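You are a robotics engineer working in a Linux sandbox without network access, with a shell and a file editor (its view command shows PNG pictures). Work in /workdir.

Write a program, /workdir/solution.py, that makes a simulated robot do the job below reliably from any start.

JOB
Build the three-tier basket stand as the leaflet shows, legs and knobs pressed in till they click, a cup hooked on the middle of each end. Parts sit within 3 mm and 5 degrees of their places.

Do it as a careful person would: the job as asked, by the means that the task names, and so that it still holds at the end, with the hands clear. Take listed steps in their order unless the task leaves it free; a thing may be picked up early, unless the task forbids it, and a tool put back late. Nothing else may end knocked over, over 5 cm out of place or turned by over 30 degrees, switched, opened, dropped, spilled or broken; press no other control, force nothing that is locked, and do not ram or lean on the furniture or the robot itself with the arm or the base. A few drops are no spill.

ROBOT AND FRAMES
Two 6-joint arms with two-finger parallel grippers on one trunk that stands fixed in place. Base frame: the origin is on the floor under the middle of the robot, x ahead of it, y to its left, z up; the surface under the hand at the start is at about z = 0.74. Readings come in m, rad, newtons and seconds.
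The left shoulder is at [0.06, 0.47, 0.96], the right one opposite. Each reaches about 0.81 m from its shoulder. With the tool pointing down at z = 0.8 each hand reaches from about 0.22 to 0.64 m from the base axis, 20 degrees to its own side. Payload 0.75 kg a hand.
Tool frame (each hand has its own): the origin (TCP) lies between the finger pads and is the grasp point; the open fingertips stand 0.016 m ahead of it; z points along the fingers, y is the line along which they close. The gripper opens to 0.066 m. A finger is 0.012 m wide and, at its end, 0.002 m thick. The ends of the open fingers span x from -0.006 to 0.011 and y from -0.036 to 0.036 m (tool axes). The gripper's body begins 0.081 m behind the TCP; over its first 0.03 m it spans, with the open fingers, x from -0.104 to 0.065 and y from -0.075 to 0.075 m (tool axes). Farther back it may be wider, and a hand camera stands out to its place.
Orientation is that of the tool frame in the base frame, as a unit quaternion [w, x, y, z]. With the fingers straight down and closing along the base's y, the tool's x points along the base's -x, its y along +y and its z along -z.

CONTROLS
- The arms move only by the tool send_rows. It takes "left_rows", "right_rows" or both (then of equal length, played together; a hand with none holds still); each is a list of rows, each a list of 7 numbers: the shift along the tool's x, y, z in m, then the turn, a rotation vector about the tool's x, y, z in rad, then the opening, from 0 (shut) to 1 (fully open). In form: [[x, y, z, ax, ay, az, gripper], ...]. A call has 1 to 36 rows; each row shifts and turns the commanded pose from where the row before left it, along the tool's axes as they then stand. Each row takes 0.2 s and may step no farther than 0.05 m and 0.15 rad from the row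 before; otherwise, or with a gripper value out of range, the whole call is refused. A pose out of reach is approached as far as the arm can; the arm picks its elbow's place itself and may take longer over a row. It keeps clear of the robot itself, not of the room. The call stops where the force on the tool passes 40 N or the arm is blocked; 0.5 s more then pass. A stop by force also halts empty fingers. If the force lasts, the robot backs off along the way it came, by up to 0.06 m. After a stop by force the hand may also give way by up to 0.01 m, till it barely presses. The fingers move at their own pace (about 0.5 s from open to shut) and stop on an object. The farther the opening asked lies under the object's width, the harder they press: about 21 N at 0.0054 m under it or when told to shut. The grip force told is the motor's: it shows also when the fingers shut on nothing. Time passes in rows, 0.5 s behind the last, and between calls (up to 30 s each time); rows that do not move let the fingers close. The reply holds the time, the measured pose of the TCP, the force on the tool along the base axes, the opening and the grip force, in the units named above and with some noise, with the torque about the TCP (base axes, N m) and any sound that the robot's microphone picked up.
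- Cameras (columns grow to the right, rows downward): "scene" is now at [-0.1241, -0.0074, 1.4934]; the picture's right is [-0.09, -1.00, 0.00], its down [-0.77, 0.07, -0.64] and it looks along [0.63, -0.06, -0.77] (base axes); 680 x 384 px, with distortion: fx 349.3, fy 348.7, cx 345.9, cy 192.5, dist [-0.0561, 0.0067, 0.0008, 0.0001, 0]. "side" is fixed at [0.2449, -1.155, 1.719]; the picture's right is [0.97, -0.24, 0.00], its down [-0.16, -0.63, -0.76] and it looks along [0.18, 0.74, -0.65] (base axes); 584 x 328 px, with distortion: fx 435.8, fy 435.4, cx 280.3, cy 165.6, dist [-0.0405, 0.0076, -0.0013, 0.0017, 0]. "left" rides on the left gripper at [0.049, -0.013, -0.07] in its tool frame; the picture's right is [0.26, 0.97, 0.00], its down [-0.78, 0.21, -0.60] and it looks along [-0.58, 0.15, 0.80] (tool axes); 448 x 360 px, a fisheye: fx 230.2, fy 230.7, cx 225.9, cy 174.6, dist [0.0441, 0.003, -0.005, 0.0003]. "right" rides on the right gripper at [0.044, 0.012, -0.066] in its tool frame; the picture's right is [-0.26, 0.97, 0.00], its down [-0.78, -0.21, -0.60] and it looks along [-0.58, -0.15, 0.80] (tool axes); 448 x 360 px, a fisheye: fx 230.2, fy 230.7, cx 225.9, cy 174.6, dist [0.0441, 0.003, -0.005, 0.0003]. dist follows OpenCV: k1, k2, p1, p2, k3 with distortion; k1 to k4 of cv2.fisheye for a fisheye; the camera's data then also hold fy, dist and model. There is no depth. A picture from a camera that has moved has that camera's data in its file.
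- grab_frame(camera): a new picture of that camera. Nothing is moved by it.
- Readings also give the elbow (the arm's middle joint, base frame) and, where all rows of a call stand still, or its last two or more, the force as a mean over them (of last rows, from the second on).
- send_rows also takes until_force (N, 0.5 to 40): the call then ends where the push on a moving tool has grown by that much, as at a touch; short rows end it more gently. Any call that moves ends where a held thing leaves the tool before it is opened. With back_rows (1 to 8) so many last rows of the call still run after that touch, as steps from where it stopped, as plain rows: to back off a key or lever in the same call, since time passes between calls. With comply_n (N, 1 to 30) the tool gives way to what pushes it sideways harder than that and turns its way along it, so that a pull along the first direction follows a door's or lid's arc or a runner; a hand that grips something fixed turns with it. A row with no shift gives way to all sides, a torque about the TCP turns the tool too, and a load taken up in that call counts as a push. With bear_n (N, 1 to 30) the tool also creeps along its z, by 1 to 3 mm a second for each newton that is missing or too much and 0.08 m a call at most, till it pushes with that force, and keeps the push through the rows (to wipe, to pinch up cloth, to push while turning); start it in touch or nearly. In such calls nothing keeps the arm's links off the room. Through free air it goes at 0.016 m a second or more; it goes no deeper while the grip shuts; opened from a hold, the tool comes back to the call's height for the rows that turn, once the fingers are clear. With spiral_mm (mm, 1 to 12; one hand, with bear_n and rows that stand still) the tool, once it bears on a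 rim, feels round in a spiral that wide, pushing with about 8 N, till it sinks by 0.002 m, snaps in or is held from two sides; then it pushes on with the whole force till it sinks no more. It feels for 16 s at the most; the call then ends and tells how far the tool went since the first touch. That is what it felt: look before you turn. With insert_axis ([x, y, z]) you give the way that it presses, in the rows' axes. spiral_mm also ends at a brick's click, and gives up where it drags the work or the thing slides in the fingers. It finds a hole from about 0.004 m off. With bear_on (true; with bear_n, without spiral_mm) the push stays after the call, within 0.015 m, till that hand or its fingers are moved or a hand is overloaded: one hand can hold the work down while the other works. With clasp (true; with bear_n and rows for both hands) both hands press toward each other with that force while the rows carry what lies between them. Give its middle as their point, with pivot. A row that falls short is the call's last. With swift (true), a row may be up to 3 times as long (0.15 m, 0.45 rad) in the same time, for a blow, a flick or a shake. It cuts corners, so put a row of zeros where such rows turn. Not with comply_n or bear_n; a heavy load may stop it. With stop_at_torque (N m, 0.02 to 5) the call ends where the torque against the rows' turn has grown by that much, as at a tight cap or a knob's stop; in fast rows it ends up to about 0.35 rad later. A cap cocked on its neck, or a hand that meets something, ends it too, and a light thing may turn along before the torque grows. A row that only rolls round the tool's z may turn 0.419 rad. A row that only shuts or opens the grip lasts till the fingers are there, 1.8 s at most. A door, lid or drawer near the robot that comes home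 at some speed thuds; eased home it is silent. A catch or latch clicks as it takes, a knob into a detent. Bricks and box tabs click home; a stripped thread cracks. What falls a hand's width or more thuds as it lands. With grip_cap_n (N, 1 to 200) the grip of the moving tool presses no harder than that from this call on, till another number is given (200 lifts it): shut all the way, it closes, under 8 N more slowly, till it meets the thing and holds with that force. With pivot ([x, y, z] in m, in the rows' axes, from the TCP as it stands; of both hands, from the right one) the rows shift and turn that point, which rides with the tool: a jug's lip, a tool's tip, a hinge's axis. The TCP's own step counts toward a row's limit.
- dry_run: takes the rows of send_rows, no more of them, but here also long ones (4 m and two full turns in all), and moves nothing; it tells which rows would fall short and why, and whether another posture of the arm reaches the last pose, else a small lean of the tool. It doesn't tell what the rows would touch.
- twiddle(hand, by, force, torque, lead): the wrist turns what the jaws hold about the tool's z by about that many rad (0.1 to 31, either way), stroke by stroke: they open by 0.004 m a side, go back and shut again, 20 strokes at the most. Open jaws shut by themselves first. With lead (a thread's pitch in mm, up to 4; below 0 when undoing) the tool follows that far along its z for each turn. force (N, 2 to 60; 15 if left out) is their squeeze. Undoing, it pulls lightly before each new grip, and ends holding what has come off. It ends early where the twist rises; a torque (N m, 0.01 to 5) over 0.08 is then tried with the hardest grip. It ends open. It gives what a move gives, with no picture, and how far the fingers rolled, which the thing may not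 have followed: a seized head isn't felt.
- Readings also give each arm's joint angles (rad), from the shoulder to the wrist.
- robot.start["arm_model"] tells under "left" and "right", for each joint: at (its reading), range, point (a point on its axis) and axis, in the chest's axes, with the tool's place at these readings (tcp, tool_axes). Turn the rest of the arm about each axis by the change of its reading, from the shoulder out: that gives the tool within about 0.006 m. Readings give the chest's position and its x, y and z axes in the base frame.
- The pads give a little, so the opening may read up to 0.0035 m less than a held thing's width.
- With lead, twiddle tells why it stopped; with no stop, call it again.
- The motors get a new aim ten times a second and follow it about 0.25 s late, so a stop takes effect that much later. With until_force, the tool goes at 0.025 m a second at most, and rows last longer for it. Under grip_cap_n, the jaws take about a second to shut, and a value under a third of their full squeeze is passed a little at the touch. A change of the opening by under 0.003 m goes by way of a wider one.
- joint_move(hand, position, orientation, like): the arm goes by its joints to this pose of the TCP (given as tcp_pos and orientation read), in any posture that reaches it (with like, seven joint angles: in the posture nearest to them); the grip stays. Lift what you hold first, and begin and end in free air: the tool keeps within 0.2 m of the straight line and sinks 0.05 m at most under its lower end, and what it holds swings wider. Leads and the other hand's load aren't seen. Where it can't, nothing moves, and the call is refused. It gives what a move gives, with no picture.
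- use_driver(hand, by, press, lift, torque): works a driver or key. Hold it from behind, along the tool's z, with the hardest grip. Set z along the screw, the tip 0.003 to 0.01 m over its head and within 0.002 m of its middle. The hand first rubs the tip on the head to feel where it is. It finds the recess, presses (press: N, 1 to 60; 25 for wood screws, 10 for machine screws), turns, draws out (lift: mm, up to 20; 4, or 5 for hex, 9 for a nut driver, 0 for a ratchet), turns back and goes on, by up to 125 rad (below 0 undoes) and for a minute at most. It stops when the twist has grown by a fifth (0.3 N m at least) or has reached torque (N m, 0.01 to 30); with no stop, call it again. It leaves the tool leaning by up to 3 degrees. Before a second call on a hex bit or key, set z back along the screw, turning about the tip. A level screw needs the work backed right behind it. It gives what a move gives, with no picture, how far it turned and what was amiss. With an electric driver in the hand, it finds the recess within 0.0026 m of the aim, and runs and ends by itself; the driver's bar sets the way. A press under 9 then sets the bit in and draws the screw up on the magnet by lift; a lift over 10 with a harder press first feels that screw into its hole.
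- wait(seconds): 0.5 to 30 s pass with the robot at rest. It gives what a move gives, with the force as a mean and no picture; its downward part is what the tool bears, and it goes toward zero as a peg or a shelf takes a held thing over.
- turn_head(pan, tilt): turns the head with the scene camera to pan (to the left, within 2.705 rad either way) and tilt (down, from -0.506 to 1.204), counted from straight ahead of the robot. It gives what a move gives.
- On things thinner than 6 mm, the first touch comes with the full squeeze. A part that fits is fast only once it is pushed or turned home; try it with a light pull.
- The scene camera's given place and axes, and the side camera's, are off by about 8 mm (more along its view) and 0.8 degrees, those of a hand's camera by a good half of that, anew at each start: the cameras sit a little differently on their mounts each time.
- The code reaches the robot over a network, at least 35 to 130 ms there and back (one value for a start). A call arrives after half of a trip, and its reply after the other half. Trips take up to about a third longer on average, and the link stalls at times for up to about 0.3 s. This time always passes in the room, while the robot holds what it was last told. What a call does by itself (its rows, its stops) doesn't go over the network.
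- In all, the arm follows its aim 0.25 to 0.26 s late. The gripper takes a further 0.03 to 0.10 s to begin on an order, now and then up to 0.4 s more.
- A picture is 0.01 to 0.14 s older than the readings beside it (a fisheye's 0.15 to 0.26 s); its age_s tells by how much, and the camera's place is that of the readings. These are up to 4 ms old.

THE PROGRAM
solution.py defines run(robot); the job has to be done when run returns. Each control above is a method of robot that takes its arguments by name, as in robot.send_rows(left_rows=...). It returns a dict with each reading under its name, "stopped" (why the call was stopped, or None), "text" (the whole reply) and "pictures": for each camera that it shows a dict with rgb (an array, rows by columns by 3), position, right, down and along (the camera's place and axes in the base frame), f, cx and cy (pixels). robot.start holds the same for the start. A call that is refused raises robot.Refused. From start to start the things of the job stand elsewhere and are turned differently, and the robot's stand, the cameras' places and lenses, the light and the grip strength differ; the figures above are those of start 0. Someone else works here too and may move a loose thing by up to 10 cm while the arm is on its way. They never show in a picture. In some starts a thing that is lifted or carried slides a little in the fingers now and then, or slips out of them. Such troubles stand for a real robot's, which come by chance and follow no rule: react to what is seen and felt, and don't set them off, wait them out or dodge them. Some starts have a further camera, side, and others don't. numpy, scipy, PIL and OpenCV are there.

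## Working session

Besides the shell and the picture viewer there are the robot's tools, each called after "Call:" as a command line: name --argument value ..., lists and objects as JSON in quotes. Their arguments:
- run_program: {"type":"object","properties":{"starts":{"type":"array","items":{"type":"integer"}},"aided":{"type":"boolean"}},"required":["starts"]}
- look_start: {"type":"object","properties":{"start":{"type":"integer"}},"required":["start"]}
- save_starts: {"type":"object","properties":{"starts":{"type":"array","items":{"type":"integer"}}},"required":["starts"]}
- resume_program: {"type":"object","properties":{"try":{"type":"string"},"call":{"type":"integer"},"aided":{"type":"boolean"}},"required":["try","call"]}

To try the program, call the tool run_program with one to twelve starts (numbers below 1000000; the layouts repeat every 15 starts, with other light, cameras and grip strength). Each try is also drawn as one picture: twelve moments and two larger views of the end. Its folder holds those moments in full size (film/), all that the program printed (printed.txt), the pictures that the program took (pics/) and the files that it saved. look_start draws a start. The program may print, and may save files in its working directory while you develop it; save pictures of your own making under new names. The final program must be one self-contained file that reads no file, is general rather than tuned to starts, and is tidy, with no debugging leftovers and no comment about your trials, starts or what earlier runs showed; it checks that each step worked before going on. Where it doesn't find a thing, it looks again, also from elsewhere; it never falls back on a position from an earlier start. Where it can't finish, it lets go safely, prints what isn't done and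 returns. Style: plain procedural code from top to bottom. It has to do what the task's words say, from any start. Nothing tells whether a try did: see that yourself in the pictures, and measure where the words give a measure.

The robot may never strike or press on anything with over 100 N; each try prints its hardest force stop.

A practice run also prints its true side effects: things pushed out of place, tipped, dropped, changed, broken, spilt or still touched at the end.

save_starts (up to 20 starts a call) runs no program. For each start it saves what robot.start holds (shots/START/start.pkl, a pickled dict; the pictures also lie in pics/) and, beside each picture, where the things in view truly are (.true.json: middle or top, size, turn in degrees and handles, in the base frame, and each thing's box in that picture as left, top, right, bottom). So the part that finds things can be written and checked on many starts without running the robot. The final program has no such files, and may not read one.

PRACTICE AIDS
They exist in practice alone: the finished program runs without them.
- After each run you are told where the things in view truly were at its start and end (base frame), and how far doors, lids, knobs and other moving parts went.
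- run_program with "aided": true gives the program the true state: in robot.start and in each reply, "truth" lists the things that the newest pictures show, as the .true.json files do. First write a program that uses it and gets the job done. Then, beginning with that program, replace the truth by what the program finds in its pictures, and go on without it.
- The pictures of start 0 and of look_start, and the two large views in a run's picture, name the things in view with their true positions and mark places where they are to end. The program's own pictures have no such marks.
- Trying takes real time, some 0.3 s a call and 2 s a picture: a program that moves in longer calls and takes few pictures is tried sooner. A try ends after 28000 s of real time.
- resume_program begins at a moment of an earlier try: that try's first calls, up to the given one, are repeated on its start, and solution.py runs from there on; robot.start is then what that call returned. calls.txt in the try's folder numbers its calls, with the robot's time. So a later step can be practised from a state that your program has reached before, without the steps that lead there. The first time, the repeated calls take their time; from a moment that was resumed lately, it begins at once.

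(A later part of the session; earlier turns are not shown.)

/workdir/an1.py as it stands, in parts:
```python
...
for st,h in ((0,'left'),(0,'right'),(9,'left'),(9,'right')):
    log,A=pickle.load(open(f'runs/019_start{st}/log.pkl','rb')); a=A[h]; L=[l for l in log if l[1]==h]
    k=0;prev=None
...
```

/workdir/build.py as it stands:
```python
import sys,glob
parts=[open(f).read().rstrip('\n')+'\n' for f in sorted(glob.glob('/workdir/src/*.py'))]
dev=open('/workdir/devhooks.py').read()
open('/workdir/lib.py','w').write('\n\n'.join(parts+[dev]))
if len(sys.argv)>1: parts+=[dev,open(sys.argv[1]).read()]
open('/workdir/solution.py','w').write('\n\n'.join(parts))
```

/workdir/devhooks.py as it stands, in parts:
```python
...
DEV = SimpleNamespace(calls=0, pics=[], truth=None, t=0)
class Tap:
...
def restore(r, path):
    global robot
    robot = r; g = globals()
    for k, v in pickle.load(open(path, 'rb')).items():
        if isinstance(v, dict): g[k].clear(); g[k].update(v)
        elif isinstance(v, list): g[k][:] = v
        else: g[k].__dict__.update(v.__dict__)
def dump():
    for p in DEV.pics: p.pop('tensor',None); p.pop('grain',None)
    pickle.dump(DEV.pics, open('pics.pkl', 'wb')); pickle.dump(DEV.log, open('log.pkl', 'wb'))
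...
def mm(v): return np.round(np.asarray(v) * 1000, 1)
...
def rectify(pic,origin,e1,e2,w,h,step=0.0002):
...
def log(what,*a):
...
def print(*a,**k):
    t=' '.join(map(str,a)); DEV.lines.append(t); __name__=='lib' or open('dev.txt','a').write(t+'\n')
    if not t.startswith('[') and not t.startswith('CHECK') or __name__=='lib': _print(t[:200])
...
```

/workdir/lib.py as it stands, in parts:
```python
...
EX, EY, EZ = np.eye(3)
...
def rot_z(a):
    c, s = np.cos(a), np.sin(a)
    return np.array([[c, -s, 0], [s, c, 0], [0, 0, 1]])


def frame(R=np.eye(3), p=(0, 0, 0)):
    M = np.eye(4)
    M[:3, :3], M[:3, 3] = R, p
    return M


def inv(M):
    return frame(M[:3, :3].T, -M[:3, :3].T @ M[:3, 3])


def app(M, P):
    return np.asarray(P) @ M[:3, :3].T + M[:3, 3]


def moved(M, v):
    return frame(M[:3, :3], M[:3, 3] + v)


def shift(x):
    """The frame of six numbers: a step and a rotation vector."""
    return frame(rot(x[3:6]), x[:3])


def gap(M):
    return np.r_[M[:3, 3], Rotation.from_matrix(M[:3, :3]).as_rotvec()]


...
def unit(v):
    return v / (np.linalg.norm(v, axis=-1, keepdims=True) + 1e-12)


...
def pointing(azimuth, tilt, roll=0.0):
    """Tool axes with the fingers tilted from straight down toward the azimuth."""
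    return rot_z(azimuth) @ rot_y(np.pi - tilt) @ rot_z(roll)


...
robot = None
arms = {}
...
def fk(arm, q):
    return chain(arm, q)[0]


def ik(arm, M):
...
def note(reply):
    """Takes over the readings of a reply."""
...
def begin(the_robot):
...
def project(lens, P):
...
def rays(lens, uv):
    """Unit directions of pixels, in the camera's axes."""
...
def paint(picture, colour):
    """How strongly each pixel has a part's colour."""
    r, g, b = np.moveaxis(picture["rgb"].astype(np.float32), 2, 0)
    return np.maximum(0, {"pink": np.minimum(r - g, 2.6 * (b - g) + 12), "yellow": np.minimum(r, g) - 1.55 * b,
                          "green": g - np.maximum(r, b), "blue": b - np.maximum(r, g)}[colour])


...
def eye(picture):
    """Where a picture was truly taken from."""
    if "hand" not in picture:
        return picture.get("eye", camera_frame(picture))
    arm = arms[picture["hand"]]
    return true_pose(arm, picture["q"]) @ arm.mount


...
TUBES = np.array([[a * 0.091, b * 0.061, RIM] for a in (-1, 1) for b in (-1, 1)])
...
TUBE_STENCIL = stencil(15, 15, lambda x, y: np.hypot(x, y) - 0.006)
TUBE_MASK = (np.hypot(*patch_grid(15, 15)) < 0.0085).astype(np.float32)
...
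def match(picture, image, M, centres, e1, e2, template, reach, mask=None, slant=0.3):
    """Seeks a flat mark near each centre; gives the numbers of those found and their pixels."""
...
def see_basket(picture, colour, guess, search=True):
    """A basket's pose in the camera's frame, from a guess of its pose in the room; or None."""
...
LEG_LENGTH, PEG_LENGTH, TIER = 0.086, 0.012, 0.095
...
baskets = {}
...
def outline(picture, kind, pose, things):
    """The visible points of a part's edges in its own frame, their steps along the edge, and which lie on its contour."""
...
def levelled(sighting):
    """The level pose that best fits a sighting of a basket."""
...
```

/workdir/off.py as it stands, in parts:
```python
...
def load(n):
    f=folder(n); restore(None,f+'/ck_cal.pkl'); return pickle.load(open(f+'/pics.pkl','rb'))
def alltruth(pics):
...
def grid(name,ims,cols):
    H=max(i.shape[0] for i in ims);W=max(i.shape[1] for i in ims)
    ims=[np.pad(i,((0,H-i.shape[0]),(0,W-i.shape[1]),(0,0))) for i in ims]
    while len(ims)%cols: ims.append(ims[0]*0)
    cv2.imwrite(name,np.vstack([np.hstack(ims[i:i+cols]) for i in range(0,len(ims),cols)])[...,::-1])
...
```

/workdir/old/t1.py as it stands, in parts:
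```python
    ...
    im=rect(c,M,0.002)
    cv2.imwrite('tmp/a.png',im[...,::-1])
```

```bash
cd /workdir && grep -l spiral *.py old/* runs/*/solution.py 2>/dev/null | head; grep -l "bear_n" *.py runs/*/solution.py | head; ls runs | tr '\n' ' '; cat exp9.py exp10.py exp11.py | cut -c1-220
```

```text
runs/006_start3/solution.py
002_start0 003_start0 004_start0 004_start1 005_start1 005_start2 006_start3 007_start0 008_start0 008_start9 009_start0 010_start0 011_start0 012_start0 013_start0 014_start0 015_start0 016_start0 017_start0 018_start0 019_start0 019_start9 020_start0 021_start0 022_start0 022_start7 022_start9 023_start1 023_start2 023_start3 023_start4 023_start5 023_start6 024_start10 024_start11 024_start12 024_start13 024_start14 024_start8 025_start0 025_start1 025_start2 def test(r):
    r=resume(r,'015_start0/ck_yellow.pkl')
    pink,yellow,green=parts[:3]; a=arms['left']; b=arms['right']
    cup=[p for p in parts if p.kind=='cup'][0]
    cup.pose=cup.pose@frame(rot_z(np.pi),[0.004,0,0])
    for x in arms.values(): x.droop*=0
    for x in parts: x.fitted=x.fitted and x is not cup
    full=GRASPS['cup']
    for trial,gs in enumerate((full[10:],full[:10])):
        GRASPS['cup']=gs
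        p=dcarry(cup,hanger(yellow,1)); h=p.arm; print(p.grasp.pose)
        dstand(h,yellow)
        T=hanger(yellow,1); H=T@inv(h.in_hand); tip=app(h.in_hand,[0.02,0,0.035]); out=-T[:3,0]
        assert travel(h,moved(H,0.018*EZ+0.02*out)); settle(h,moved(H,0.018*EZ+0.005*out),0.001,point=tip); snap(h); print(tell(truth('cup',T[:3,3])),tell(truth('yellow')[0]))
        A,B,C=moved(H,0.017*EZ-0.002*out),moved(H,0.008*EZ-0.0035*out),moved(H,0.001*EZ-0.001*out)
        for way in(line(h,A)+line(h,B,A),line(h,C,B)):
            follow(h,way,0.025); print(mm(gap(inv(T)@true_pose(h)@h.in_hand)),h.force,hear(),tell(truth('cup',T[:3,3])),tell(truth('yellow')[0]))
        snap(h); set_grip(h,p.grasp.opening); h.held=None; cup.pose=T; robot.wait(seconds=2); go(h,backed(true_pose(h),0.05),0.1); snap(h); print(tell(truth('cup',T[:3,3])),tell(truth('yellow')[0]),hear())
        dstand(h,yellow); cup.pose=hanger(yellow,1)
def test(r):
    r=Tap(r); begin(r); a=arms['right']; rng=np.random.default_rng(0)
    q=ik(a,frame(pointing(0.3,0.2),[0.55,-0.3,0.98])); send(a,[q],0.2,rest=1)
    def J(): return np.array(DEV.reply['right_joint angles'])[[0,1,3,4,5,6]]
    def jm(c):
        M=fk(a,c); x,y,z,w=Rotation.from_matrix(M[:3,:3]).as_quat(); note(robot.joint_move(hand='right',position=M[:3,3].tolist(),orientation=[w,x,y,z],like=np.insert(c,2,0).tolist())); a.command=c
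    d=np.array([.03,.05,.04,.03,.03,.03]); out={}
    for mode in('rows','rest','joint','zero','slow'):
        E=[]
        for k in range(16):
            c=q+d*(k%2) if mode!='zero' else a.command
            if mode=='joint': jm(c)
            elif mode=='zero': note(robot.send_rows(right_rows=[[0.0]*6+[1.0]]))
            elif mode=='slow': send(a,[c],0.025)
            else: send(a,[c],0.1,rest=4 if mode=='rest' else 0)
            if mode!='zero': note(robot.wait(seconds=0.5))
            E.append(np.r_[c-J(),np.array(DEV.reply['right_tcp_pos'])-fk(a,c)[:3,3]])
        E=np.array(E); print(mode,mm(E[2::2].mean(0)),mm(E[1::2].mean(0)),'sd',mm(E[2::2].std(0)),mm(E[1::2].std(0)))
        if mode=='rows': print(mm(E[1::2]))
def test(r):
    r=Tap(r); DEV.truth=r.start.get('truth'); begin(r)
    for a in arms.values(): park(a)
    for c in('pink','yellow','green'): baskets[c]=new_part('basket',find_basket(c),c)
    rough={c:b.pose for c,b in baskets.items()}
    pics=measure_arms()
    print(len(pics),[(c,mm(gap(inv(b.pose)@rough[c]))[[0,1,5]]) for c,b in baskets.items()])
    for a in arms.values(): print(np.degrees(a.offset),a.flex*1000)
    checkpoint('cal')
```

```bash
cd /workdir && cat > t9.py <<'E'
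from off import *
f='runs/025_start2'; restore(None,f+'/ck_legs1.pkl'); L=pickle.load(open(f+'/log.pkl','rb'))
ims=[]
for l in L:
    if l['what']=='load' and l['call'] in (111,121,149,159,169,194,204,213,223,317,326,335):
        p=l['pic']; M=inv(eye(p))@l['pose']; c=project(p,app(M,[0,0,0.0]))
        im=cv2.resize(cv2.getRectSubPix(p['rgb'],(110,110),tuple(map(float,c))),None,fx=3,fy=3,interpolation=cv2.INTER_CUBIC)
        P,D,con=outline(p,'leg',l['pose'],[])
        for uv in (project(p,app(M,P))-c+55)*3-0.5: cv2.circle(im,tuple(np.round(uv*16).astype(int)),10,(255,0,0),-1,cv2.LINE_AA,4)
        cv2.putText(im,str(l['call']),(3,14),0,0.5,(0,0,0),2); ims.append(im)
grid('tmp/a.png',ims,4)
E
python3 t9.py
```

```text
(no output)
```

View /workdir/tmp/a.png

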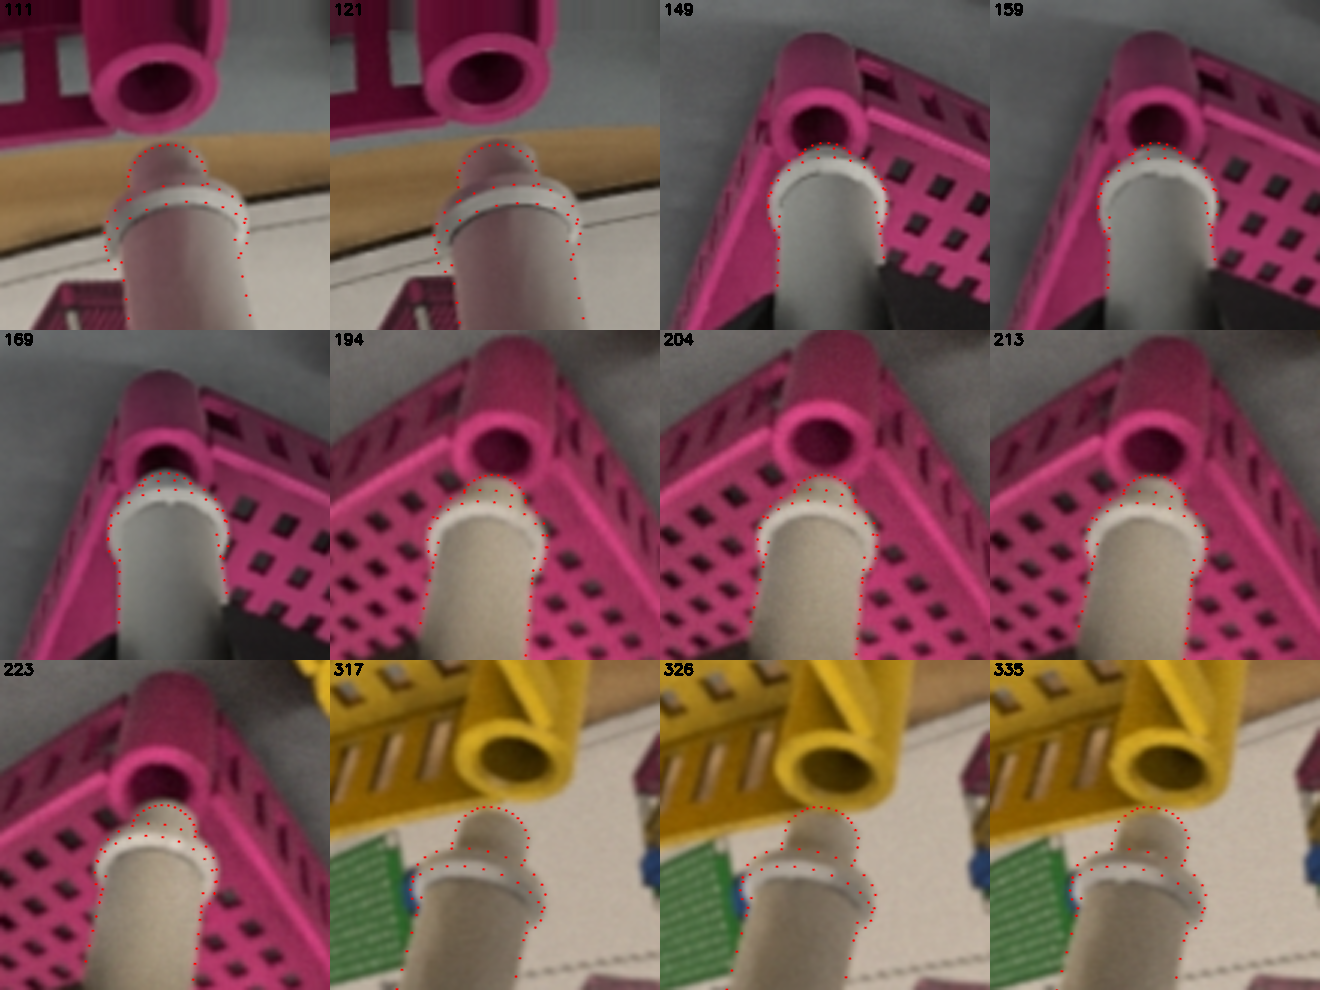

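```bash
cd /workdir && for n in 020 021; do head -c 2500 runs/${n}_start0/printed.txt; echo; done; tail -25 runs/006_start3/solution.py | cut -c1-200; head -c 1500 runs/006_start3/printed.txt
```

```text
rows [ -3.9 -32.6 -14.1  -3.2  -1.8  -4.5  -4.6   1.  -21.5] [ 3.6 -9.6 -3.7  2.1 -1.   6.4 -1.  -2.6 -5.6] sd [1.3 4.5 6.1 0.9 6.1 1.6 0.9 0.7 1. ] [1.7 3.2 6.2 2.  4.9 3.2 1.  0.9 1. ]
[[  3.6  -3.6 -13.6   3.4   8.9   9.2  -1.3  -3.6  -5.5]
 [  3.6 -10.6   0.4   3.4  -2.1   0.2  -0.2  -2.4  -4.7]
 [  3.6  -8.6 -10.6   1.4   1.9   7.2  -2.   -3.   -7.3]
 [  5.6 -12.6  -1.6  -0.6  -2.1   9.2  -0.7  -2.5  -6.3]
 [ -0.4 -12.6  -1.6  -0.6  -7.1   2.2  -2.4  -0.5  -6.3]
 [  3.6  -6.6  -3.6   5.4   1.9   7.2  -0.1  -3.1  -4.3]
 [  3.6  -8.6  -6.6   3.4  -2.1   7.2  -1.6  -3.2  -5.9]
 [  5.6 -13.6   7.4   1.4  -7.1   9.2   0.9  -2.6  -4.5]]
rest [ -5.2 -33.5 -14.3   0.4  -1.   -6.8  -4.4   1.2 -21.7] [ 2.4 -7.6 -5.9  1.5  1.4  4.4 -1.1 -2.2 -5.3] sd [1.7 1.5 1.6 2.7 1.5 3.3 0.5 0.9 0.5] [2.  3.4 4.7 2.3 3.6 2.  0.7 0.7 0.5]
joint [ -2.9 -36.2 -12.4  -0.1  -5.   -4.   -4.4   0.1 -22.8] [  2.1 -10.6  -1.7   2.1  -0.3   7.8  -0.5  -1.7  -5.5] sd [0.5 1.7 2.9 1.4 2.1 1.7 0.3 0.4 0.5] [0.9 2.  2.8 1.  2.5 1.8 0.4 0.2 0.6]
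zero [  0.8 -13.5  -3.6   1.4  -2.1   5.2  -1.5  -1.6  -7.6] [  0.6 -13.7  -3.6   1.4  -2.1   5.2  -1.5  -1.6  -7.6] sd [1.  0.3 0.  0.  0.  0.  0.1 0.1 0.4] [1.  0.8 0.  0.  0.  0.  0.2 0.1 0.4]
slow [ -6.2 -29.  -29.6   1.9   6.5  -3.8  -6.4   0.6 -24. ] [  3.   -3.1 -22.2   2.1  13.8   5.8  -2.6  -3.3  -7.7] sd [1.  2.7 7.4 0.5 4.9 2.8 0.7 0.6 1.4] [ 1.7  4.9 10.3  1.7  7.4  1.9  1.2  0.8  0.9]

plan right cost 0.42 tilt 0.00 [-0.2  0.6  1.6 -0.   0.9  1.1] [ 0.5  0.6  1.3 -0.   1.3  0.4] 0.0s
opening 0.0418
[[-0.  1.  0.  0.]
 [ 1.  0. -0. -0.]
 [-0.  0. -1.  0.]
 [ 0.  0.  0.  1.]]
sight yellow [66, 1, 5] [-0.3  0.6  0.7  4.6 -0.6  1.2]
hook-o [0.509, -0.243, 0.875] yaw -88 tilt 0 z [0.853, 0.898] yellow [0.503, -0.124, 0.862] yaw -88 tilt 0 z [0.844, 0.879]
[-0.4 -2.1  8.6 -5.1  1.5 -0.7] [ 1.6 -1.   0.5] [] hook-o [0.51, -0.238, 0.867] yaw -88 tilt 0 z [0.844, 0.89] yellow [0.503, -0.124, 0.862] yaw -88 tilt 0 z [0.844, 0.879]
[-0.2 -1.4  3.2 -3.   1.4 -0. ] [ 0.6 -1.4  2. ] [] hook-o [0.509, -0.238, 0.862] yaw -88 tilt 0 z [0.839, 0.884] yellow [0.503, -0.123, 0.862] yaw -88 tilt 0 z [0.844, 0.879]
hook-o [0.509, -0.238, 0.859] yaw -88 tilt 1 z [0.836, 0.882] yellow [0.503, -0.124, 0.862] yaw -88 tilt 0 z [0.844, 0.879] []
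sight yellow [109, 1, 14] [-0.5 -0.4 -0.1  2.5 -2.1  1.4]
plan right cost 0.69 tilt 0.20 [ 0.4  0.6  1.4  0.2  1.1 -1.3] [ 0.4  0.6  1.4  0.2  1.1 -1.3] 0.0s
opening 0.049
[[-1.   0.   0.2  0. ]
 [ 0.   1.   0.   0. ]
 [-0.2  0.  -1.   0. ]
 [ 0.   0.   0.   1. ]]
sight yellow [65, 1, 5] [ 0.  -0.   0.   5.4 -2.   0.6]
hook-o [0.507, -0.243, 0.878] yaw -88 tilt 1 z [0.855, 0.902] yellow [0.503, -0.124, 0.862] yaw -88 tilt 0 z [0.844, 0.879]
[-0.4 -1.3  6.9  5.5  0.6 -1.3] [-0.3 -0.4  0.9] [] hook-o [0.508, -0.239, 0.867] yaw -88 tilt 2 z [0.843, 0.89] yellow [0.503, -0.124, 0.862] yaw -88 tilt 0 z [0.844, 0.879]
[ 0.   0.4 -0.  -1.5  1.3 -0.7] [ 2.  -0.4  4.1] [] hook-o [0.507, -0.239, 0.859] yaw -88 tilt 1 z [0.836, 0.883] yellow [0.503, -0.124, 0.862] yaw -88 tilt 0 z [0.844, 0.879]
hook-o [0.507, -0.239, 0.859] yaw -88 tilt 1 z [0.836, 0.882] yellow [0.503, -0.124, 0.862] yaw -88 tilt 0 z [0.844, 0.879] []
sight yellow [109, 2, 12] [ 0.5  0.1 -0.2  3.  -2.  -1.1]

def run(robot):
    d=Dev(robot); h='right'; out=[]
    def show(tag,r):
        M=pose(r,h); q=ik(h,M); c=ik(h,d.cmd[h]); w=np.r_[r[h+'_force'],r[h+'_torque']]
        print(tag,'p',M[:3,3]*1000,'c-p',(d.cmd[h][:3,3]-M[:3,3])*1000,'F',w[:3],'c-q',((c-q)*1000).round(),'tau',jac(h,q).T@w,r['stopped'],r['t']); out.append((c,q,w))
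    R=ori(-10,25); P=np.array([0.6,-0.5,0.80])
    show('go',d.go(h,T(R,P+[0,0,.1]),g=0)); show('go',d.go(h,T(R,P)))
    for z in (0.76,0.74,0.73,0.72,0.71,0.70):
        show(z,d.go(h,T(R,[*P[:2],z]),0.005,hold=3))
    for dv in ([0.01,0,0],[-0.01,0,0],[0,0.015,0],[0,-0.015,0],[0,0,0]):
        show('lat',d.go(h,T(R,np.r_[P[:2],0.70]+dv),0.005,hold=3))
    for rv in ([0.08,0,0],[-0.08,0,0],[0,0.08,0],[0,-.08,0],[0,0,0]):
        show('rot',d.go(h,T(R@rot(rv),np.r_[P[:2],0.70]),0.005,hold=3))
    show('up',d.go(h,T(R,P)))
    r=d.go(h,T(R,[*P[:2],0.70]),0.005,until_force=4); show('until',r); print(r['text'][:10],[ (k,v) for k,v in r.items() if not k.startswith(('left','right','chest','head','text'))])
    show('wait',robot.wait(seconds=1))
    d.cmd[h]=pose(r,h)
    show('up 50',d.go(h,T(p=[0,0,.05])@d.cmd[h]))
    show('dn 45',d.go(h,T(p=[0,0,-.045])@d.cmd[h]))
    r=robot.send_rows(right_rows=[[0,0,0,0,0,0,0]]*15,bear_n=15,insert_axis=list(d.cmd[h][:3,:3].T@[0,0,-1])); show('bear',r); print([ (k,v) for k,v in r.items() if not k.startswith(('left','right','c
    show('wait',robot.wait(seconds=1))
    d.cmd[h]=pose(r,h)
    show('up 50',d.go(h,T(p=[0,0,.05])@d.cmd[h]))
    c,q,w=map(np.array,zip(*out[:19])); tau=np.array([jac(h,a).T@b for a,b in zip(q,w)])
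    print([np.polyfit((c-q)[:,j],tau[:,j],1).round(2) for j in range(6)])
go p [ 594.9 -496.6  894.6] c-p [ 5.1 -3.4  5.4] F [-4.6  1.  -0.5] c-q [ -0.   1. -16. -23.  -1.  10.] tau [0.4 0.6 1.7 0.2 1.  0. ] None 4.6
go p [ 601.2 -496.5  801.1] c-p [-1.2 -3.5 -1.1] F [2.3 0.4 1.1] c-q [ -0.   0.   4. -38.  -2.  28.] tau [ 0.3 -0.9 -1.1  0.  -0.5 -0. ] None 5.9
0.76 p [ 600.1 -496.5  761.1] c-p [-0.1 -3.5 -1.1] F [1.5 0.1 1.5] c-q [ -1.   3.   0. -39.  -2.  28.] tau [ 0.1 -1.1 -1.  -0.  -0.4 -0. ] None 8.9
0.74 p [ 602.9 -496.8  759.4] c-p [ -2.9  -3.2 -19.4] F [-19.8   0.6  28.1] c-q [ -2.  43.  -6. -42. -19.  35.] tau [ -0.2 -10.8  -0.3  -0.1   1.7  -0. ] None 11.1
STOPPED stopped in row 3 (right hand): the force on the tool passed its limit at 41 N (the readings are from after the stop); the commanded pose is now the measured one
0.73 p [ 605.  -496.9  760.1] c-p [ -5.   -3.1 -30.1] F [-3.9 -0.3  7.3] c-q [ -2.  65.  -8. -50. -32.  34.] tau [-0.3 -3.2 -0.7 -0.1  0.1 -0. ] stopped in row 3 (right hand): the force on the tool passed its limit at 41 N (the readings are from after the stop); the commanded pose is now the measured one 12.3
0.72 p [ 606.4 -496.8  759.8] c-p [ -6.4  -3.2 -39.8] F [-9.9 -0.3 10.8] c-q [ -2.  88. -14. -58. -39.  47.] tau [-0.4 -3.7  0.7 -0.1  1.  -0. ] None 14.1
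0.71 p [ 608.  -497.   759.5] c-p [ -8.   -3.  -49.5] F [-20.7   0.2  24.9] c-q [ -3. 110. -20. -57. -47.  47.] tau [-0.4 -9.   0.9 -0.1  1.9 -0.1] None 15.8
STOPPED stopped in row 4 (right hand): the force on the tool passed its limit at 40 N (the readings are fr
```

```bash
cd /workdir && cat > t9.py <<'E'
from off import *
ims=[]
for s in (1,2):
    f=f'runs/025_start{s}'; restore(None,f+'/ck_yellow.pkl'); L=pickle.load(open(f+'/log.pkl','rb')); pics=pickle.load(open(f+'/pics.pkl','rb'))
    txt=open(f+'/dev.txt').read().split('\n')
    for l in L:
        if l['what']!='load' or l['kind']=='cup': continue
        p=l['pic']; z=l['old'][2,3]; prev=[q for q in pics if q['call']==l['call']-2 or q['call']==l['call']-3]
        nxt=[t for t in txt if t.startswith('[') and int(t[1:t.index(']')])>l['call']][0]
        if 'enter' not in nxt: continue
        col='pink' if z<0.83 else 'yellow' if z<0.93 else 'green'; k=['pink','yellow','green'].index(col)
        guess=moved(baskets['pink'].pose,k*TIER*EZ)
        sg=see_basket(prev[-1],col,guess)
        if sg is None: print('none',l['call']); continue
        B=levelled(sg); T=app(B,TUBES); c=np.linalg.norm(T-l['old'][:3,3],axis=1).argmin()
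        M=inv(eye(p))@B
        i,uv=match(p,paint(p,col),M,TUBES[[c]],EX,EY,TUBE_STENCIL,10,TUBE_MASK,0.2)
        d=None
        if len(i):
            E=eye(p); ray=E[:3,:3]@rays(p,uv[0]); hit=E[:3,3]+ray*(T[c,2]-E[2,3])/ray[2]; d=hit-T[c]
        out=unit((T[c]-arms[p['hand']].shoulder)*[1,1,0]); A=np.array([out,np.cross(EZ,out),EZ])
        s2=see_basket(p,col,B,False); d2=None if s2 is None else A@(app(eye(p)@s2.pose,TUBES[c])-T[c])
        e=np.array(nxt[nxt.index('enter [')+7:].split(']')[0].split(),float)
        print(s,l['call'],p['hand'][0],'tube',None if d is None else mm(A@d)[:2],'full',None if s2 is None else (mm(d2),s2.count),'foot',mm(A@(l['pose']-l['old'])[:3,3]),'enter',(A@e).round(1),'MISS' if e[2]>8 else '')
        im=rectify(p,T[c],A[1]*-1,A[0],0.016,0.016,0.00015); n=im.shape[0]//2; cv2.circle(im,(n,n),40,(0,255,0),1);cv2.circle(im,(n,n),63,(0,255,0),1); cv2.putText(im,'%d %s'%(l['call'],'MISS' if e[2]>8 else ''),(40,20),0,0.5,(255,255,255),2); ims.append(im)
grid('tmp/a.png',ims,7)
E
python3 t9.py
```

```text
1 103 r tube None full (array([-0.3,  0.2, -0. ]), [113, 0, 7]) foot [-1.3  0.8  0.3] enter [ 0.1 -0.9  2.7] 
1 129 r tube [-1.8  1.5] full (array([-3.6,  2.5,  2.1]), [4, 1, 8]) foot [-2.8  1.2  1.4] enter [ 0.6 -0.   2.3] 
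1 155 r tube None full (array([ 0.3,  0. , -0.3]), [53, 1, 4]) foot [0.3 1.2 0.4] enter [ 7.  -0.8 12.4] MISS
1 165 r tube None full (array([ 0.5,  0.2, -0.3]), [56, 1, 4]) foot [-1.6  1.4  0.7] enter [1.4 0.1 1.7] 
1 195 l tube None full (array([-0.4, -0.1,  1.7]), [22, 0, 0]) foot [ 0.1 -0.1 -0.3] enter [ 3.9 -0.2 10.5] MISS
1 203 l tube None full (array([-1. , -0.3,  1.5]), [21, 0, 0]) foot [-3.   0.4  0.6] enter [0.8 0.4 6. ] 
1 268 r tube None full (array([ 0.1, -0. ,  0.5]), [57, 1, 6]) foot [-0.8  1.2 -0.4] enter [ 0.2 -0.7  4.6] 
1 295 l tube [0.5 1.1] full (array([-0.5,  0.3,  0.7]), [39, 0, 8]) foot [-0.2 -0.3  0.3] enter [ 3.1  2.4 12. ] MISS
1 305 l tube [0.9 0.7] full (array([-0.8, -0.1,  1.3]), [37, 0, 8]) foot [-0.5 -0.2  0.4] enter [0.3 2.  4.6] 
1 334 r tube None full (array([ 0.2, -0.5,  1.1]), [44, 1, 4]) foot [-0.8  0.3 -0.2] enter [ 0.8 -0.9  4.1] 
1 360 l tube None full (array([ 0.3, -0.8,  0.8]), [38, 0, 3]) foot [-0.9  0.6  0.5] enter [ 6.1 -0.1 12.1] MISS
1 368 l tube None full (array([ 0.3, -0.6,  0.9]), [41, 0, 1]) foot [-3.9  0.6  1. ] enter [ 2.7 -0.1  4.8] 
1 424 l tube [ 0.5 -0.3] full (array([-0.7, -0.4,  0.1]), [63, 0, 10]) foot [ 4.4  1.5 -0.8] enter [ 4.1  1.6 12.8] MISS
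1 434 l tube [-0.  -0.1] full (array([-0.8, -0.4, -0.1]), [64, 0, 10]) foot [ 5.2  1.5 -0.9] enter [0.  0.6 1.8] 
1 461 r tube [-0.2 -0.2] full (array([-0.4, -0.1, -0.2]), [75, 1, 2]) foot [0.8 0.8 0.1] enter [ 0.6 -1.4  3.9] 
1 487 r tube [0.3 1.3] full (array([-0.3,  1.2,  0.2]), [78, 1, 8]) foot [0.2 1.1 0.2] enter [-1.1  1.2  4.2] 
1 515 r tube [ 1.4 -0. ] full (array([-0. ,  1.6,  0.6]), [77, 0, 12]) foot [ 2.  -2.4  0.1] enter [-0.3  1.4  4.5] 
2 87 r tube None full (array([-0.9,  0.1, -0.4]), [64, 1, 4]) foot [-0.9 -0.6 -0.3] enter [ 0.3 -0.6  2.3] 
2 111 r tube [-1.   0.7] full (array([-3.1,  1.9,  2.6]), [2, 1, 8]) foot [ 0.4 -0.1  0.2] enter [ 2.3 -0.6 10.4] MISS
2 121 r tube [-0.9  0.2] full (array([-2.7,  1.4,  2.4]), [1, 1, 8]) foot [-1.9  0.4  0.3] enter [ 0.3 -1.   2.9] 
2 149 r tube None full (array([ 0.4,  0.1, -1.1]), [23, 1, 0]) foot [-0.1 -0.4 -0.2] enter [ 1.7 -0.1 10.6] MISS
2 159 r tube None full (array([ 1.2, -0.4, -2.6]), [31, 1, 0]) foot [-1.1 -0.3  0.1] enter [ 6.1 -0.  11.8] MISS
2 169 r tube None full (array([ 0.7, -0.3, -1. ]), [23, 1, 0]) foot [-2.6 -0.4  0.5] enter [ 1.8 -0.3  3.3] 
2 194 l tube None full (array([-0.5, -0.2,  1.4]), [42, 0, 2]) foot [ 0.2  0.1 -0.3] enter [ 5.3 -0.8 14.6] MISS
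2 204 l tube [-0.6  0.2] full (array([-0.5, -0.1,  0.4]), [41, 1, 2]) foot [ 0.4  0.2 -0.4] enter [ 3.3  0.4 13.3] MISS
2 213 l tube None full (array([-0.6, -0.4,  1.5]), [41, 0, 2]) foot [-1.   0.2 -0.2] enter [ 4.7  0.3 12.2] MISS
2 223 l tube None full (array([-0.3, -0.3,  1. ]), [41, 0, 2]) foot [-2.8  0.5  0.1] enter [ 2.9 -0.1  5.5] 
2 284 r tube [-0.7 -0.1] full (array([-0.8,  0.2,  0.4]), [52, 2, 6]) foot [ 0.1 -0.6 -0.5] enter [ 6.5 -0.8 14.2] MISS
2 294 r tube [-0.4 -0.2] full (array([-0.8,  0.2,  0.4]), [52, 2, 6]) foot [ 0.6 -0.5 -0.9] enter [ 1.4 -2.   4.5] 
2 317 l tube [0.9 0.3] full (array([-1.5, -0.5,  1.8]), [29, 1, 11]) foot [ 0.5  1.2 -0.5] enter [ 3.6  3.3 12.3] MISS
2 326 l tube [2.7 0.2] full (array([-0.5, -0.8,  2.5]), [28, 1, 11]) foot [ 0.4  1.2 -0.4] enter [ 5.   1.7 13.7] MISS
2 335 l tube [2.2 1. ] full (array([-0.7,  0.2,  2.3]), [29, 1, 11]) foot [ 0.   1.  -0.5] enter [ 4.5  3.6 12.5] MISS
```

View /workdir/tmp/a.png

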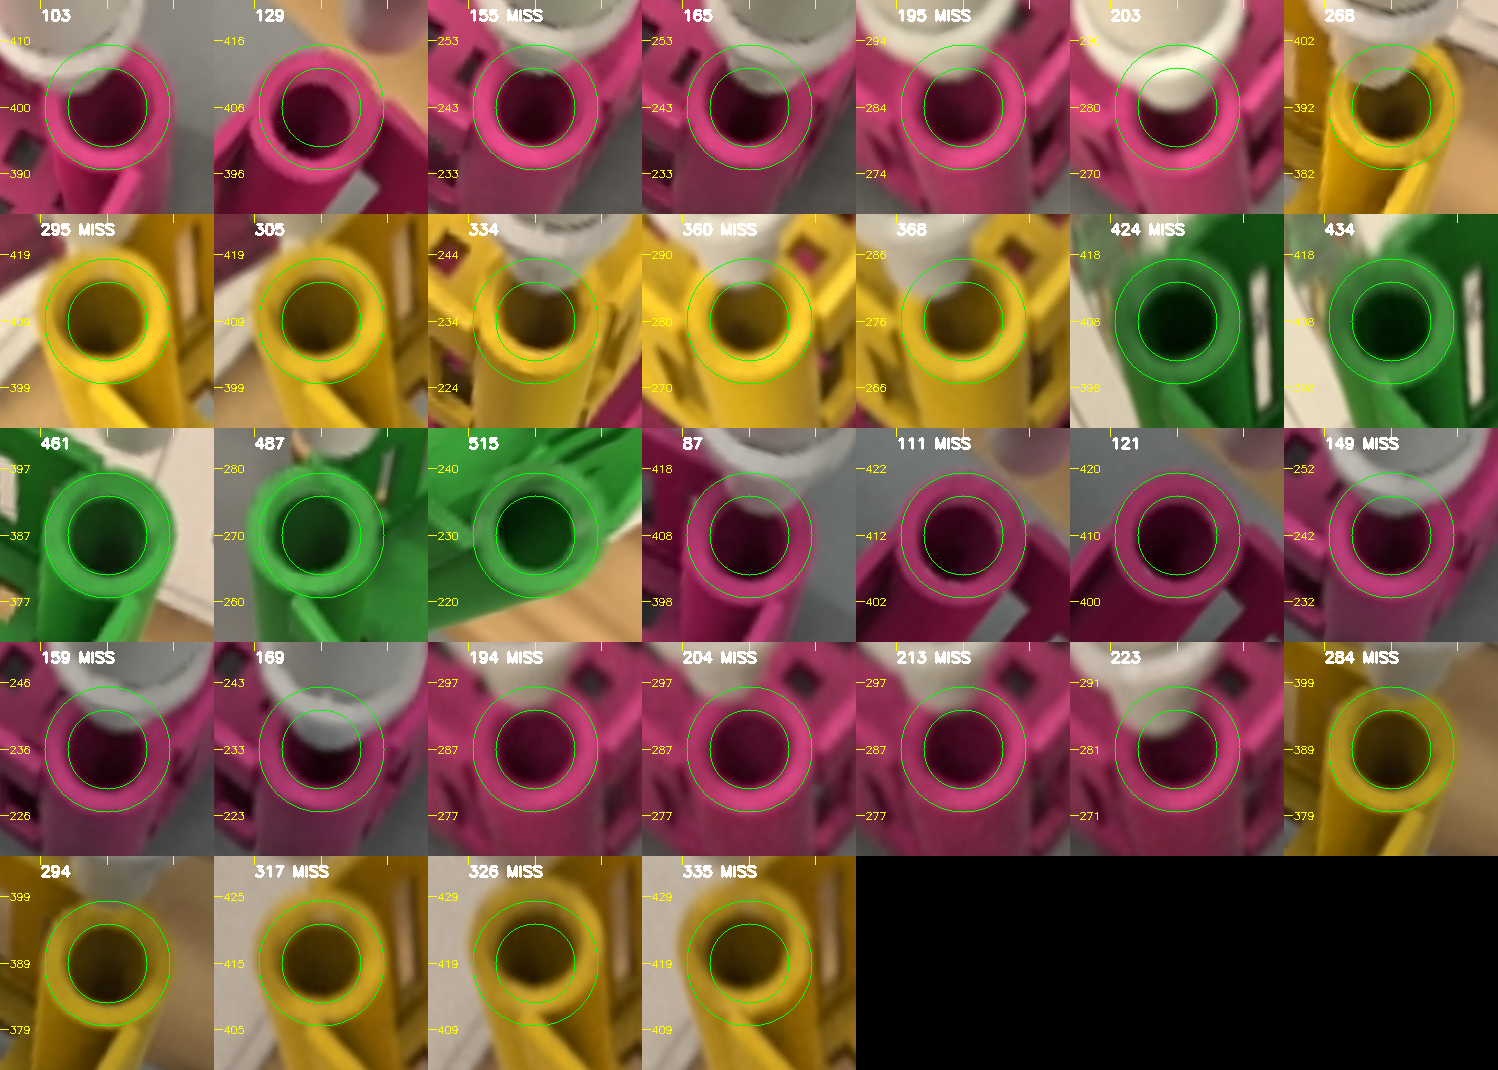

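```bash
cd /workdir && cat > exp12.py <<'E'
def test(r):
    r=Tap(r); begin(r); a=arms['right']; M0=frame(pointing(0.3,0.4),[0.55,-0.33,1.0])
    def jm(c):
        M=fk(a,c); x,y,z,w=Rotation.from_matrix(M[:3,:3]).as_quat(); note(robot.joint_move(hand='right',position=M[:3,3].tolist(),orientation=[w,x,y,z],like=np.insert(c,2,0).tolist())); a.command=c
    A=rot_z(0.28).T; out={}
    for mode,step,n in (('1row',0.002,1),('5row',0.002,5),('joint',0.002,0),('big',0.006,1),('tiny',0.0003,1),('until',0.002,1),('rest',0.002,1)):
        jm(ik(a,moved(M0,0.03*EZ))); jm(ik(a,M0)); E=[]; C=M0
        for k in range(20):
            C=moved(C,-step*EZ); row=[*(C[:3,:3].T@(-step*EZ/max(n,1))),0,0,0,1.0]
            if mode=='joint': jm(ik(a,C))
            else: note(robot.send_rows(right_rows=[row]*n+[[0.0]*6+[1.0]]*(4 if mode=='rest' else 0),**({'until_force':30} if mode=='until' else {})))
            E.append(np.r_[A@(fk(a,a.q)-C)[:3,3],ik(a,C)-a.q])
        E=np.array(E); out[mode]=E; print(mode,'rad',mm(E[:,0])); print('  tan',mm(E[:,1])); print('[ z',mm(E[:,2]))
    pickle.dump(out,open('E.pkl','wb'))
E
python3 build.py exp12.py
```

```text
(no output)
```

Call:
run_program --starts '[0]' --aided true

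```text
start 0: the program ran to its end; ended at 153 s after 156 calls; force stops 0; side effects: none; picture: runs/026_start0/film.png
truly, at the start (base frame, m): yellow tier basket middle [0.403, 0.241, 0.766], turned -47.0 degrees; green tier basket middle [0.41, -0.365, 0.766], turned -90.0 degrees; hook-on cup middle [0.508, -0.568, 0.762], turned -168.0 degrees; hook-on cup middle [0.662, 0.276, 0.762], turned -15.0 degrees; push-in leg middle [0.565, 0.035, 0.793], turned -90.0 degrees; push-in leg middle [0.565, 0.082, 0.793], turned -90.0 degrees; push-in leg middle [0.565, 0.129, 0.793], turned -90.0 degrees; push-in leg middle [0.565, 0.176, 0.793], turned -90.0 degrees; push-in leg middle [0.565, -0.255, 0.793], turned -90.0 degrees; push-in leg middle [0.565, -0.302, 0.793], turned -90.0 degrees; push-in leg middle [0.565, -0.349, 0.793], turned -90.0 degrees; push-in leg middle [0.565, -0.396, 0.793], turned -90.0 degrees; corner knob middle [0.597, -0.101, 0.764], turned -159.0 degrees; corner knob middle [0.311, -0.243, 0.764], turned -24.0 degrees; corner knob middle [0.448, 0.022, 0.764], turned -152.0 degrees; corner knob middle [0.401, -0.062, 0.764], turned 9.0 degrees
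truly, at the end (base frame, m): yellow tier basket middle [0.403, 0.241, 0.766], turned -47.0 degrees; green tier basket middle [0.41, -0.365, 0.766], turned -90.0 degrees; hook-on cup middle [0.508, -0.568, 0.762], turned -168.0 degrees; hook-on cup middle [0.662, 0.276, 0.762], turned -15.0 degrees; push-in leg middle [0.565, 0.035, 0.793], turned -90.0 degrees; push-in leg middle [0.565, 0.082, 0.793], turned -90.0 degrees; push-in leg middle [0.565, 0.129, 0.793], turned -90.0 degrees; push-in leg middle [0.565, 0.176, 0.793], turned -90.0 degrees; push-in leg middle [0.565, -0.255, 0.793], turned -90.0 degrees; push-in leg middle [0.565, -0.302, 0.793], turned -90.0 degrees; push-in leg middle [0.565, -0.349, 0.793], turned -90.0 degrees; push-in leg middle [0.565, -0.396, 0.793], turned -90.0 degrees; corner knob middle [0.597, -0.101, 0.764], turned -159.0 degrees; corner knob middle [0.311, -0.243, 0.764], turned -24.0 degrees; corner knob middle [0.448, 0.022, 0.764], turned -152.0 degrees; corner knob middle [0.401, -0.062, 0.764], turned 9.0 degrees
1row rad [-1.  -1.5 -1.2 -1.4 -1.7 -1.8 -1.7 -1.6 -1.3 -1.9 -1.5 -1.2 -1.8 -1.6 -2.6 -2.4 -1.9 -2.6 -2.2 -2. ]
  tan [0.3 0.3 0.4 0.5 0.6 0.2 0.5 0.2 0.5 0.3 0.3 0.2 0.3 0.3 0.3 0.3 0.4 0.3 0.3 0.2]
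5row rad [-0.6 -0.7 -1.  -1.3 -1.9 -1.7 -2.2 -2.1 -2.7 -2.1 -3.2 -2.6 -3.  -3.5 -3.1 -3.5 -4.1 -3.8 -4.1 -4.8]
  tan [ 0.2  0.5  0.1  0.3  0.1  0.2  0.2  0.2  0.1  0.3  0.1  0.1  0.2 -0.   0.3 -0.   0.1 -0.1  0.   0.1]
joint rad [-1.5 -0.6 -0.9 -1.  -1.2 -0.8 -1.6 -0.8 -1.2 -1.6 -1.  -1.6 -1.1 -1.6 -1.  -1.6 -0.9 -1.4 -0.9 -1.6]
  tan [ 0.   0.2  0.2  0.1  0.  -0.1  0.   0.   0.2  0.1  0.1 -0.2  0.   0.1  0.1  0.2  0.2  0.1 -0.1  0.1]
big rad [-0.9 -1.2 -2.3 -1.6 -2.2 -1.4 -1.6 -1.9 -1.4 -1.9 -2.6 -2.  -2.1 -2.3 -1.7 -1.7 -0.9 -0.8 -0.3  0.3]
  tan [-0.1  0.1  0.  -0.1  0.  -0.   0.3  0.1  0.1  0.   0.1  0.3 -0.   0.2  0.2  0.3  0.1  0.2  0.3  0.5]
tiny rad [-0.9 -1.  -1.  -1.  -0.7 -0.4 -0.4 -0.5 -0.8 -0.9 -0.7 -0.8 -0.9 -1.  -1.  -1.1 -1.  -0.5 -0.7 -0.7]
  tan [0.2 0.1 0.1 0.1 0.1 0.1 0.  0.  0.1 0.1 0.1 0.2 0.2 0.3 0.3 0.3 0.1 0.1 0.1 0.1]
until rad [-1.1 -0.9 -1.  -1.3 -1.6 -1.5 -1.7 -1.3 -1.9 -1.4 -1.2 -1.9 -1.3 -1.8 -1.5 -1.9 -1.9 -1.2 -1.7 -1.5]
  tan [ 0.   0.2  0.1  0.1  0.1  0.3  0.3  0.1 -0.1  0.2 -0.1  0.2  0.2  0.1  0.2  0.  -0.1  0.   0.1  0.1]
rest rad [-1.5 -1.8 -1.5 -1.4 -1.4 -1.5 -2.2 -1.8 -2.2 -2.7 -2.5 -3.3 -2.9 -2.8 -1.8 -2.3 -2.7 -2.7 -2.3 -2.5]
  tan [ 0.  -0.2 -0.2 -0.1 -0.1 -0.3 -0.2 -0.1 -0.2 -0.5 -0.2 -0.3 -0.2 -0.2 -0.1 -0.2 -0.1 -0.1 -0.1  0.3]
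```

```bash
cd /workdir && python3 -c "
import pickle,numpy as np
np.set_printoptions(linewidth=220,suppress=True,precision=1)
o=pickle.load(open('runs/026_start0/E.pkl','rb'))
for m,E in o.items():
    print(m,'z',E[:,2]*1000)
    for j in (1,2,4): print('   j',j,(E[:,3+j]*1000).round().astype(int))
"; ls runs/026_start0; head -c 600 runs/026_start0/calls.txt
```

```text
1row z [-9.8 -9.7 -7.7 -8.2 -7.8 -7.3 -6.2 -5.4 -4.5 -4.9 -4.8 -4.7 -4.9 -4.7 -5.2 -4.  -3.7 -3.6 -3.4 -3.4]
   j 1 [-17 -16 -14 -13 -12 -10  -9  -8  -7  -6  -7  -8  -7  -7  -4  -3  -4  -2  -3  -4]
   j 2 [-1 -3  0 -4 -4 -5 -2 -2  0 -4 -2  0 -3 -2 -8 -6 -3 -6 -4 -3]
   j 4 [ -7  -7 -10  -5  -6  -4  -7  -7  -7  -5  -6  -7  -6  -7  -3  -4  -6  -5  -7  -7]
5row z [-9.5 -9.3 -8.7 -8.4 -9.3 -7.6 -8.5 -8.1 -7.9 -6.8 -8.2 -7.6 -8.  -8.5 -8.4 -8.6 -9.1 -9.1 -9.1 -9.2]
   j 1 [-17 -16 -14 -13 -12 -10 -10  -9  -7  -7  -6  -6  -5  -4  -5  -4  -3  -4  -4  -2]
   j 2 [ -1  -3  -3  -3  -9  -6 -10 -10 -12  -9 -15 -13 -15 -19 -17 -19 -23 -23 -22 -25]
   j 4 [-5 -2 -4 -4 -1 -3  0  2  2  1  4  4  6  8  7  8 11 13 10 12]
joint z [-9.9 -7.8 -7.5 -7.  -6.8 -4.9 -5.9 -4.9 -5.  -5.  -4.6 -4.8 -4.9 -4.7 -4.6 -4.8 -4.8 -4.8 -4.9 -4.8]
   j 1 [-16 -15 -13 -12 -11  -9  -8  -9  -8  -7  -9  -8  -9  -7  -9  -7 -10  -8 -10  -7]
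   j 2 [-4  1 -2 -1 -1  1 -5  1 -1 -3  1  0  0 -2  1 -2  2 -1  2 -2]
   j 4 [-6 -7 -5 -6 -6 -7 -3 -7 -6 -5 -8 -9 -7 -6 -8 -6 -7 -7 -7 -6]
big z [-8.6 -6.3 -6.2 -4.  -4.1 -3.1 -3.6 -2.8 -4.  -4.1 -3.7 -4.  -3.9 -3.3 -3.6 -3.6 -3.4 -2.6 -2.1 -2.8]
   j 1 [-15 -11  -7  -6  -5  -6  -6  -4  -7  -6  -4  -6  -6  -4  -7  -7  -9  -7  -8 -11]
   j 2 [-2  0 -7  0 -3  3  1  1  1 -1 -3 -1 -1 -1  2  2  6  6  9 13]
   j 4 [ -4  -8  -4  -9  -7 -12 -10 -12  -9  -8  -8  -8  -9 -10 -10 -10 -12 -12 -14 -16]
tiny z [-10.7 -10.5 -10.2 -10.   -9.6  -9.3  -9.1  -8.9  -9.4  -9.2  -8.9  -9.5  -9.3  -9.1  -9.   -8.8  -8.6  -8.1  -8.3  -8.1]
   j 1 [-19 -19 -19 -18 -17 -18 -18 -17 -18 -17 -17 -17 -16 -16 -16 -15 -15 -16 -15 -15]
   j 2 [-1 -1  0  0 -2  0  1  1  1  1  0 -2 -2 -2 -1 -1 -1  1  0  0]
   j 4 [-7 -8 -9 -9 -4 -6 -6 -7 -8 -9 -7 -5 -5 -6 -6 -6 -7 -7 -6 -6]
until z [-9.8 -8.2 -7.7 -7.8 -7.  -5.9 -6.3 -5.1 -5.  -4.  -3.9 -4.2 -4.2 -4.5 -3.6 -3.7 -3.7 -3.4 -4.5 -4.3]
   j 1 [-17 -14 -14 -13 -11 -10 -10  -8  -6  -7  -8  -7  -8  -6  -6  -6  -5  -7  -7  -7]
   j 2 [-2 -1 -1 -2 -2  0 -2 -2 -4  1  2  0  1 -2  1  1 -1  3 -2  0]
   j 4 [ -7  -6  -7  -6  -8  -9  -7  -6  -5  -9 -10 -11  -9  -7 -10 -12  -9 -11  -7  -8]
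rest z [-11.  -11.6  -9.6  -9.   -7.3  -7.2  -7.2  -6.2  -5.6  -6.   -5.1  -5.7  -3.9  -4.2  -4.1  -4.2  -4.   -3.7  -3.5  -5.2]
   j 1 [-18 -17 -16 -13 -12 -12 -10  -8  -8  -6  -5  -3  -2  -3  -6  -4  -3  -3  -4  -5]
   j 2 [ -4  -7  -3  -5  -1  -2  -5  -4  -3  -6  -5 -10  -6  -6  -1  -4  -5  -5  -2  -7]
   j 4 [-5 -3 -7 -2 -8 -8 -7 -5 -9 -7 -7 -4 -7 -6 -8 -7 -7 -8 -9 -4]
E.pkl
calls.txt
dev.txt
film
film.png
log.pkl
pics
pics.pkl
printed.txt
solution.py
1 0.8 s joint_move
2 1.5 s joint_move
3 3.0 s joint_move
4 3.8 s joint_move
5 4.6 s send_rows
6 5.3 s send_rows
7 6.1 s send_rows
8 6.8 s send_rows
9 7.6 s send_rows
10 8.3 s send_rows
11 9.1 s send_rows
12 9.8 s send_rows
13 10.6 s send_rows
14 11.3 s send_rows
15 12.1 s send_rows
16 12.8 s send_rows
17 13.6 s send_rows
18 14.3 s send_rows
19 15.1 s send_rows
20 15.8 s send_rows
21 16.6 s send_rows
22 17.4 s send_rows
23 18.1 s send_rows
24 18.9 s send_rows
25 19.8 s joint_move
26 20.7 s joint_move
27 22.2 s send_rows
28 23.8 s send_rows
29 25.4 s send_rows
30 26.9 s send_rows
31 28.4 s send_
```

```bash
cd /workdir && cat > exp13.py <<'E'
def test(r):
    r=Tap(r); begin(r); a=arms['right']; M0=frame(pointing(0.3,0.4),[0.55,-0.33,0.92]); q0=ik(a,M0); out={}
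    def jm(c):
        M=fk(a,c); x,y,z,w=Rotation.from_matrix(M[:3,:3]).as_quat(); note(robot.joint_move(hand='right',position=M[:3,3].tolist(),orientation=[w,x,y,z],like=np.insert(c,2,0).tolist())); a.command=c
    jm(q0); Z=[0.0]*6+[1.0]
    for v in (0.00034,0.0014,0.014):
        note(robot.send_rows(right_rows=[[0,0,0,0,0,0.05,1.0]])); s=a.q[5]
        for k in range(3 if v<0.01 else 1): note(robot.send_rows(right_rows=[[0,0,0,0,0,v,1.0]]*36))
        print('turn',v,(a.q[5]-s)/(108 if v<0.01 else 36))
    jm(q0); C=[fk(a,q0)]
    def go(c,n=1,rest=0):
        rows=[]; c0=a.command
        for k in range(n):
            x=gap(inv(C[0])@fk(a,c0+(c-c0)*(k+1)/n)); x=np.r_[x[:3].round(4),x[3:].round(3)]; C[0]=C[0]@shift(x); rows.append(x.tolist()+[1.0])
        note(robot.send_rows(right_rows=rows+[Z]*rest)); a.command=c; return np.r_[ik(a,C[0])-q0,a.q-q0,DEV.t]
    d=np.array([2,4,3,2,2,2])/1000; E=[]
    for s in [1]*14+[-1]*20+[1]*20: E.append(go(a.command+s*d))
    for k in range(4): note(robot.wait(seconds=2)); E.append(np.r_[ik(a,C[0])-q0,a.q-q0,DEV.t])
    out['tri']=np.array(E)
    for n in (1,2,4,8,16):
        E=[]
        for k in range(6): E.append(go(q0+d*12*(k%2),n,1))
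        out[n]=np.array(E)
    pickle.dump(out,open('E.pkl','wb'))
E
python3 build.py exp13.py
```

```text
(no output)
```

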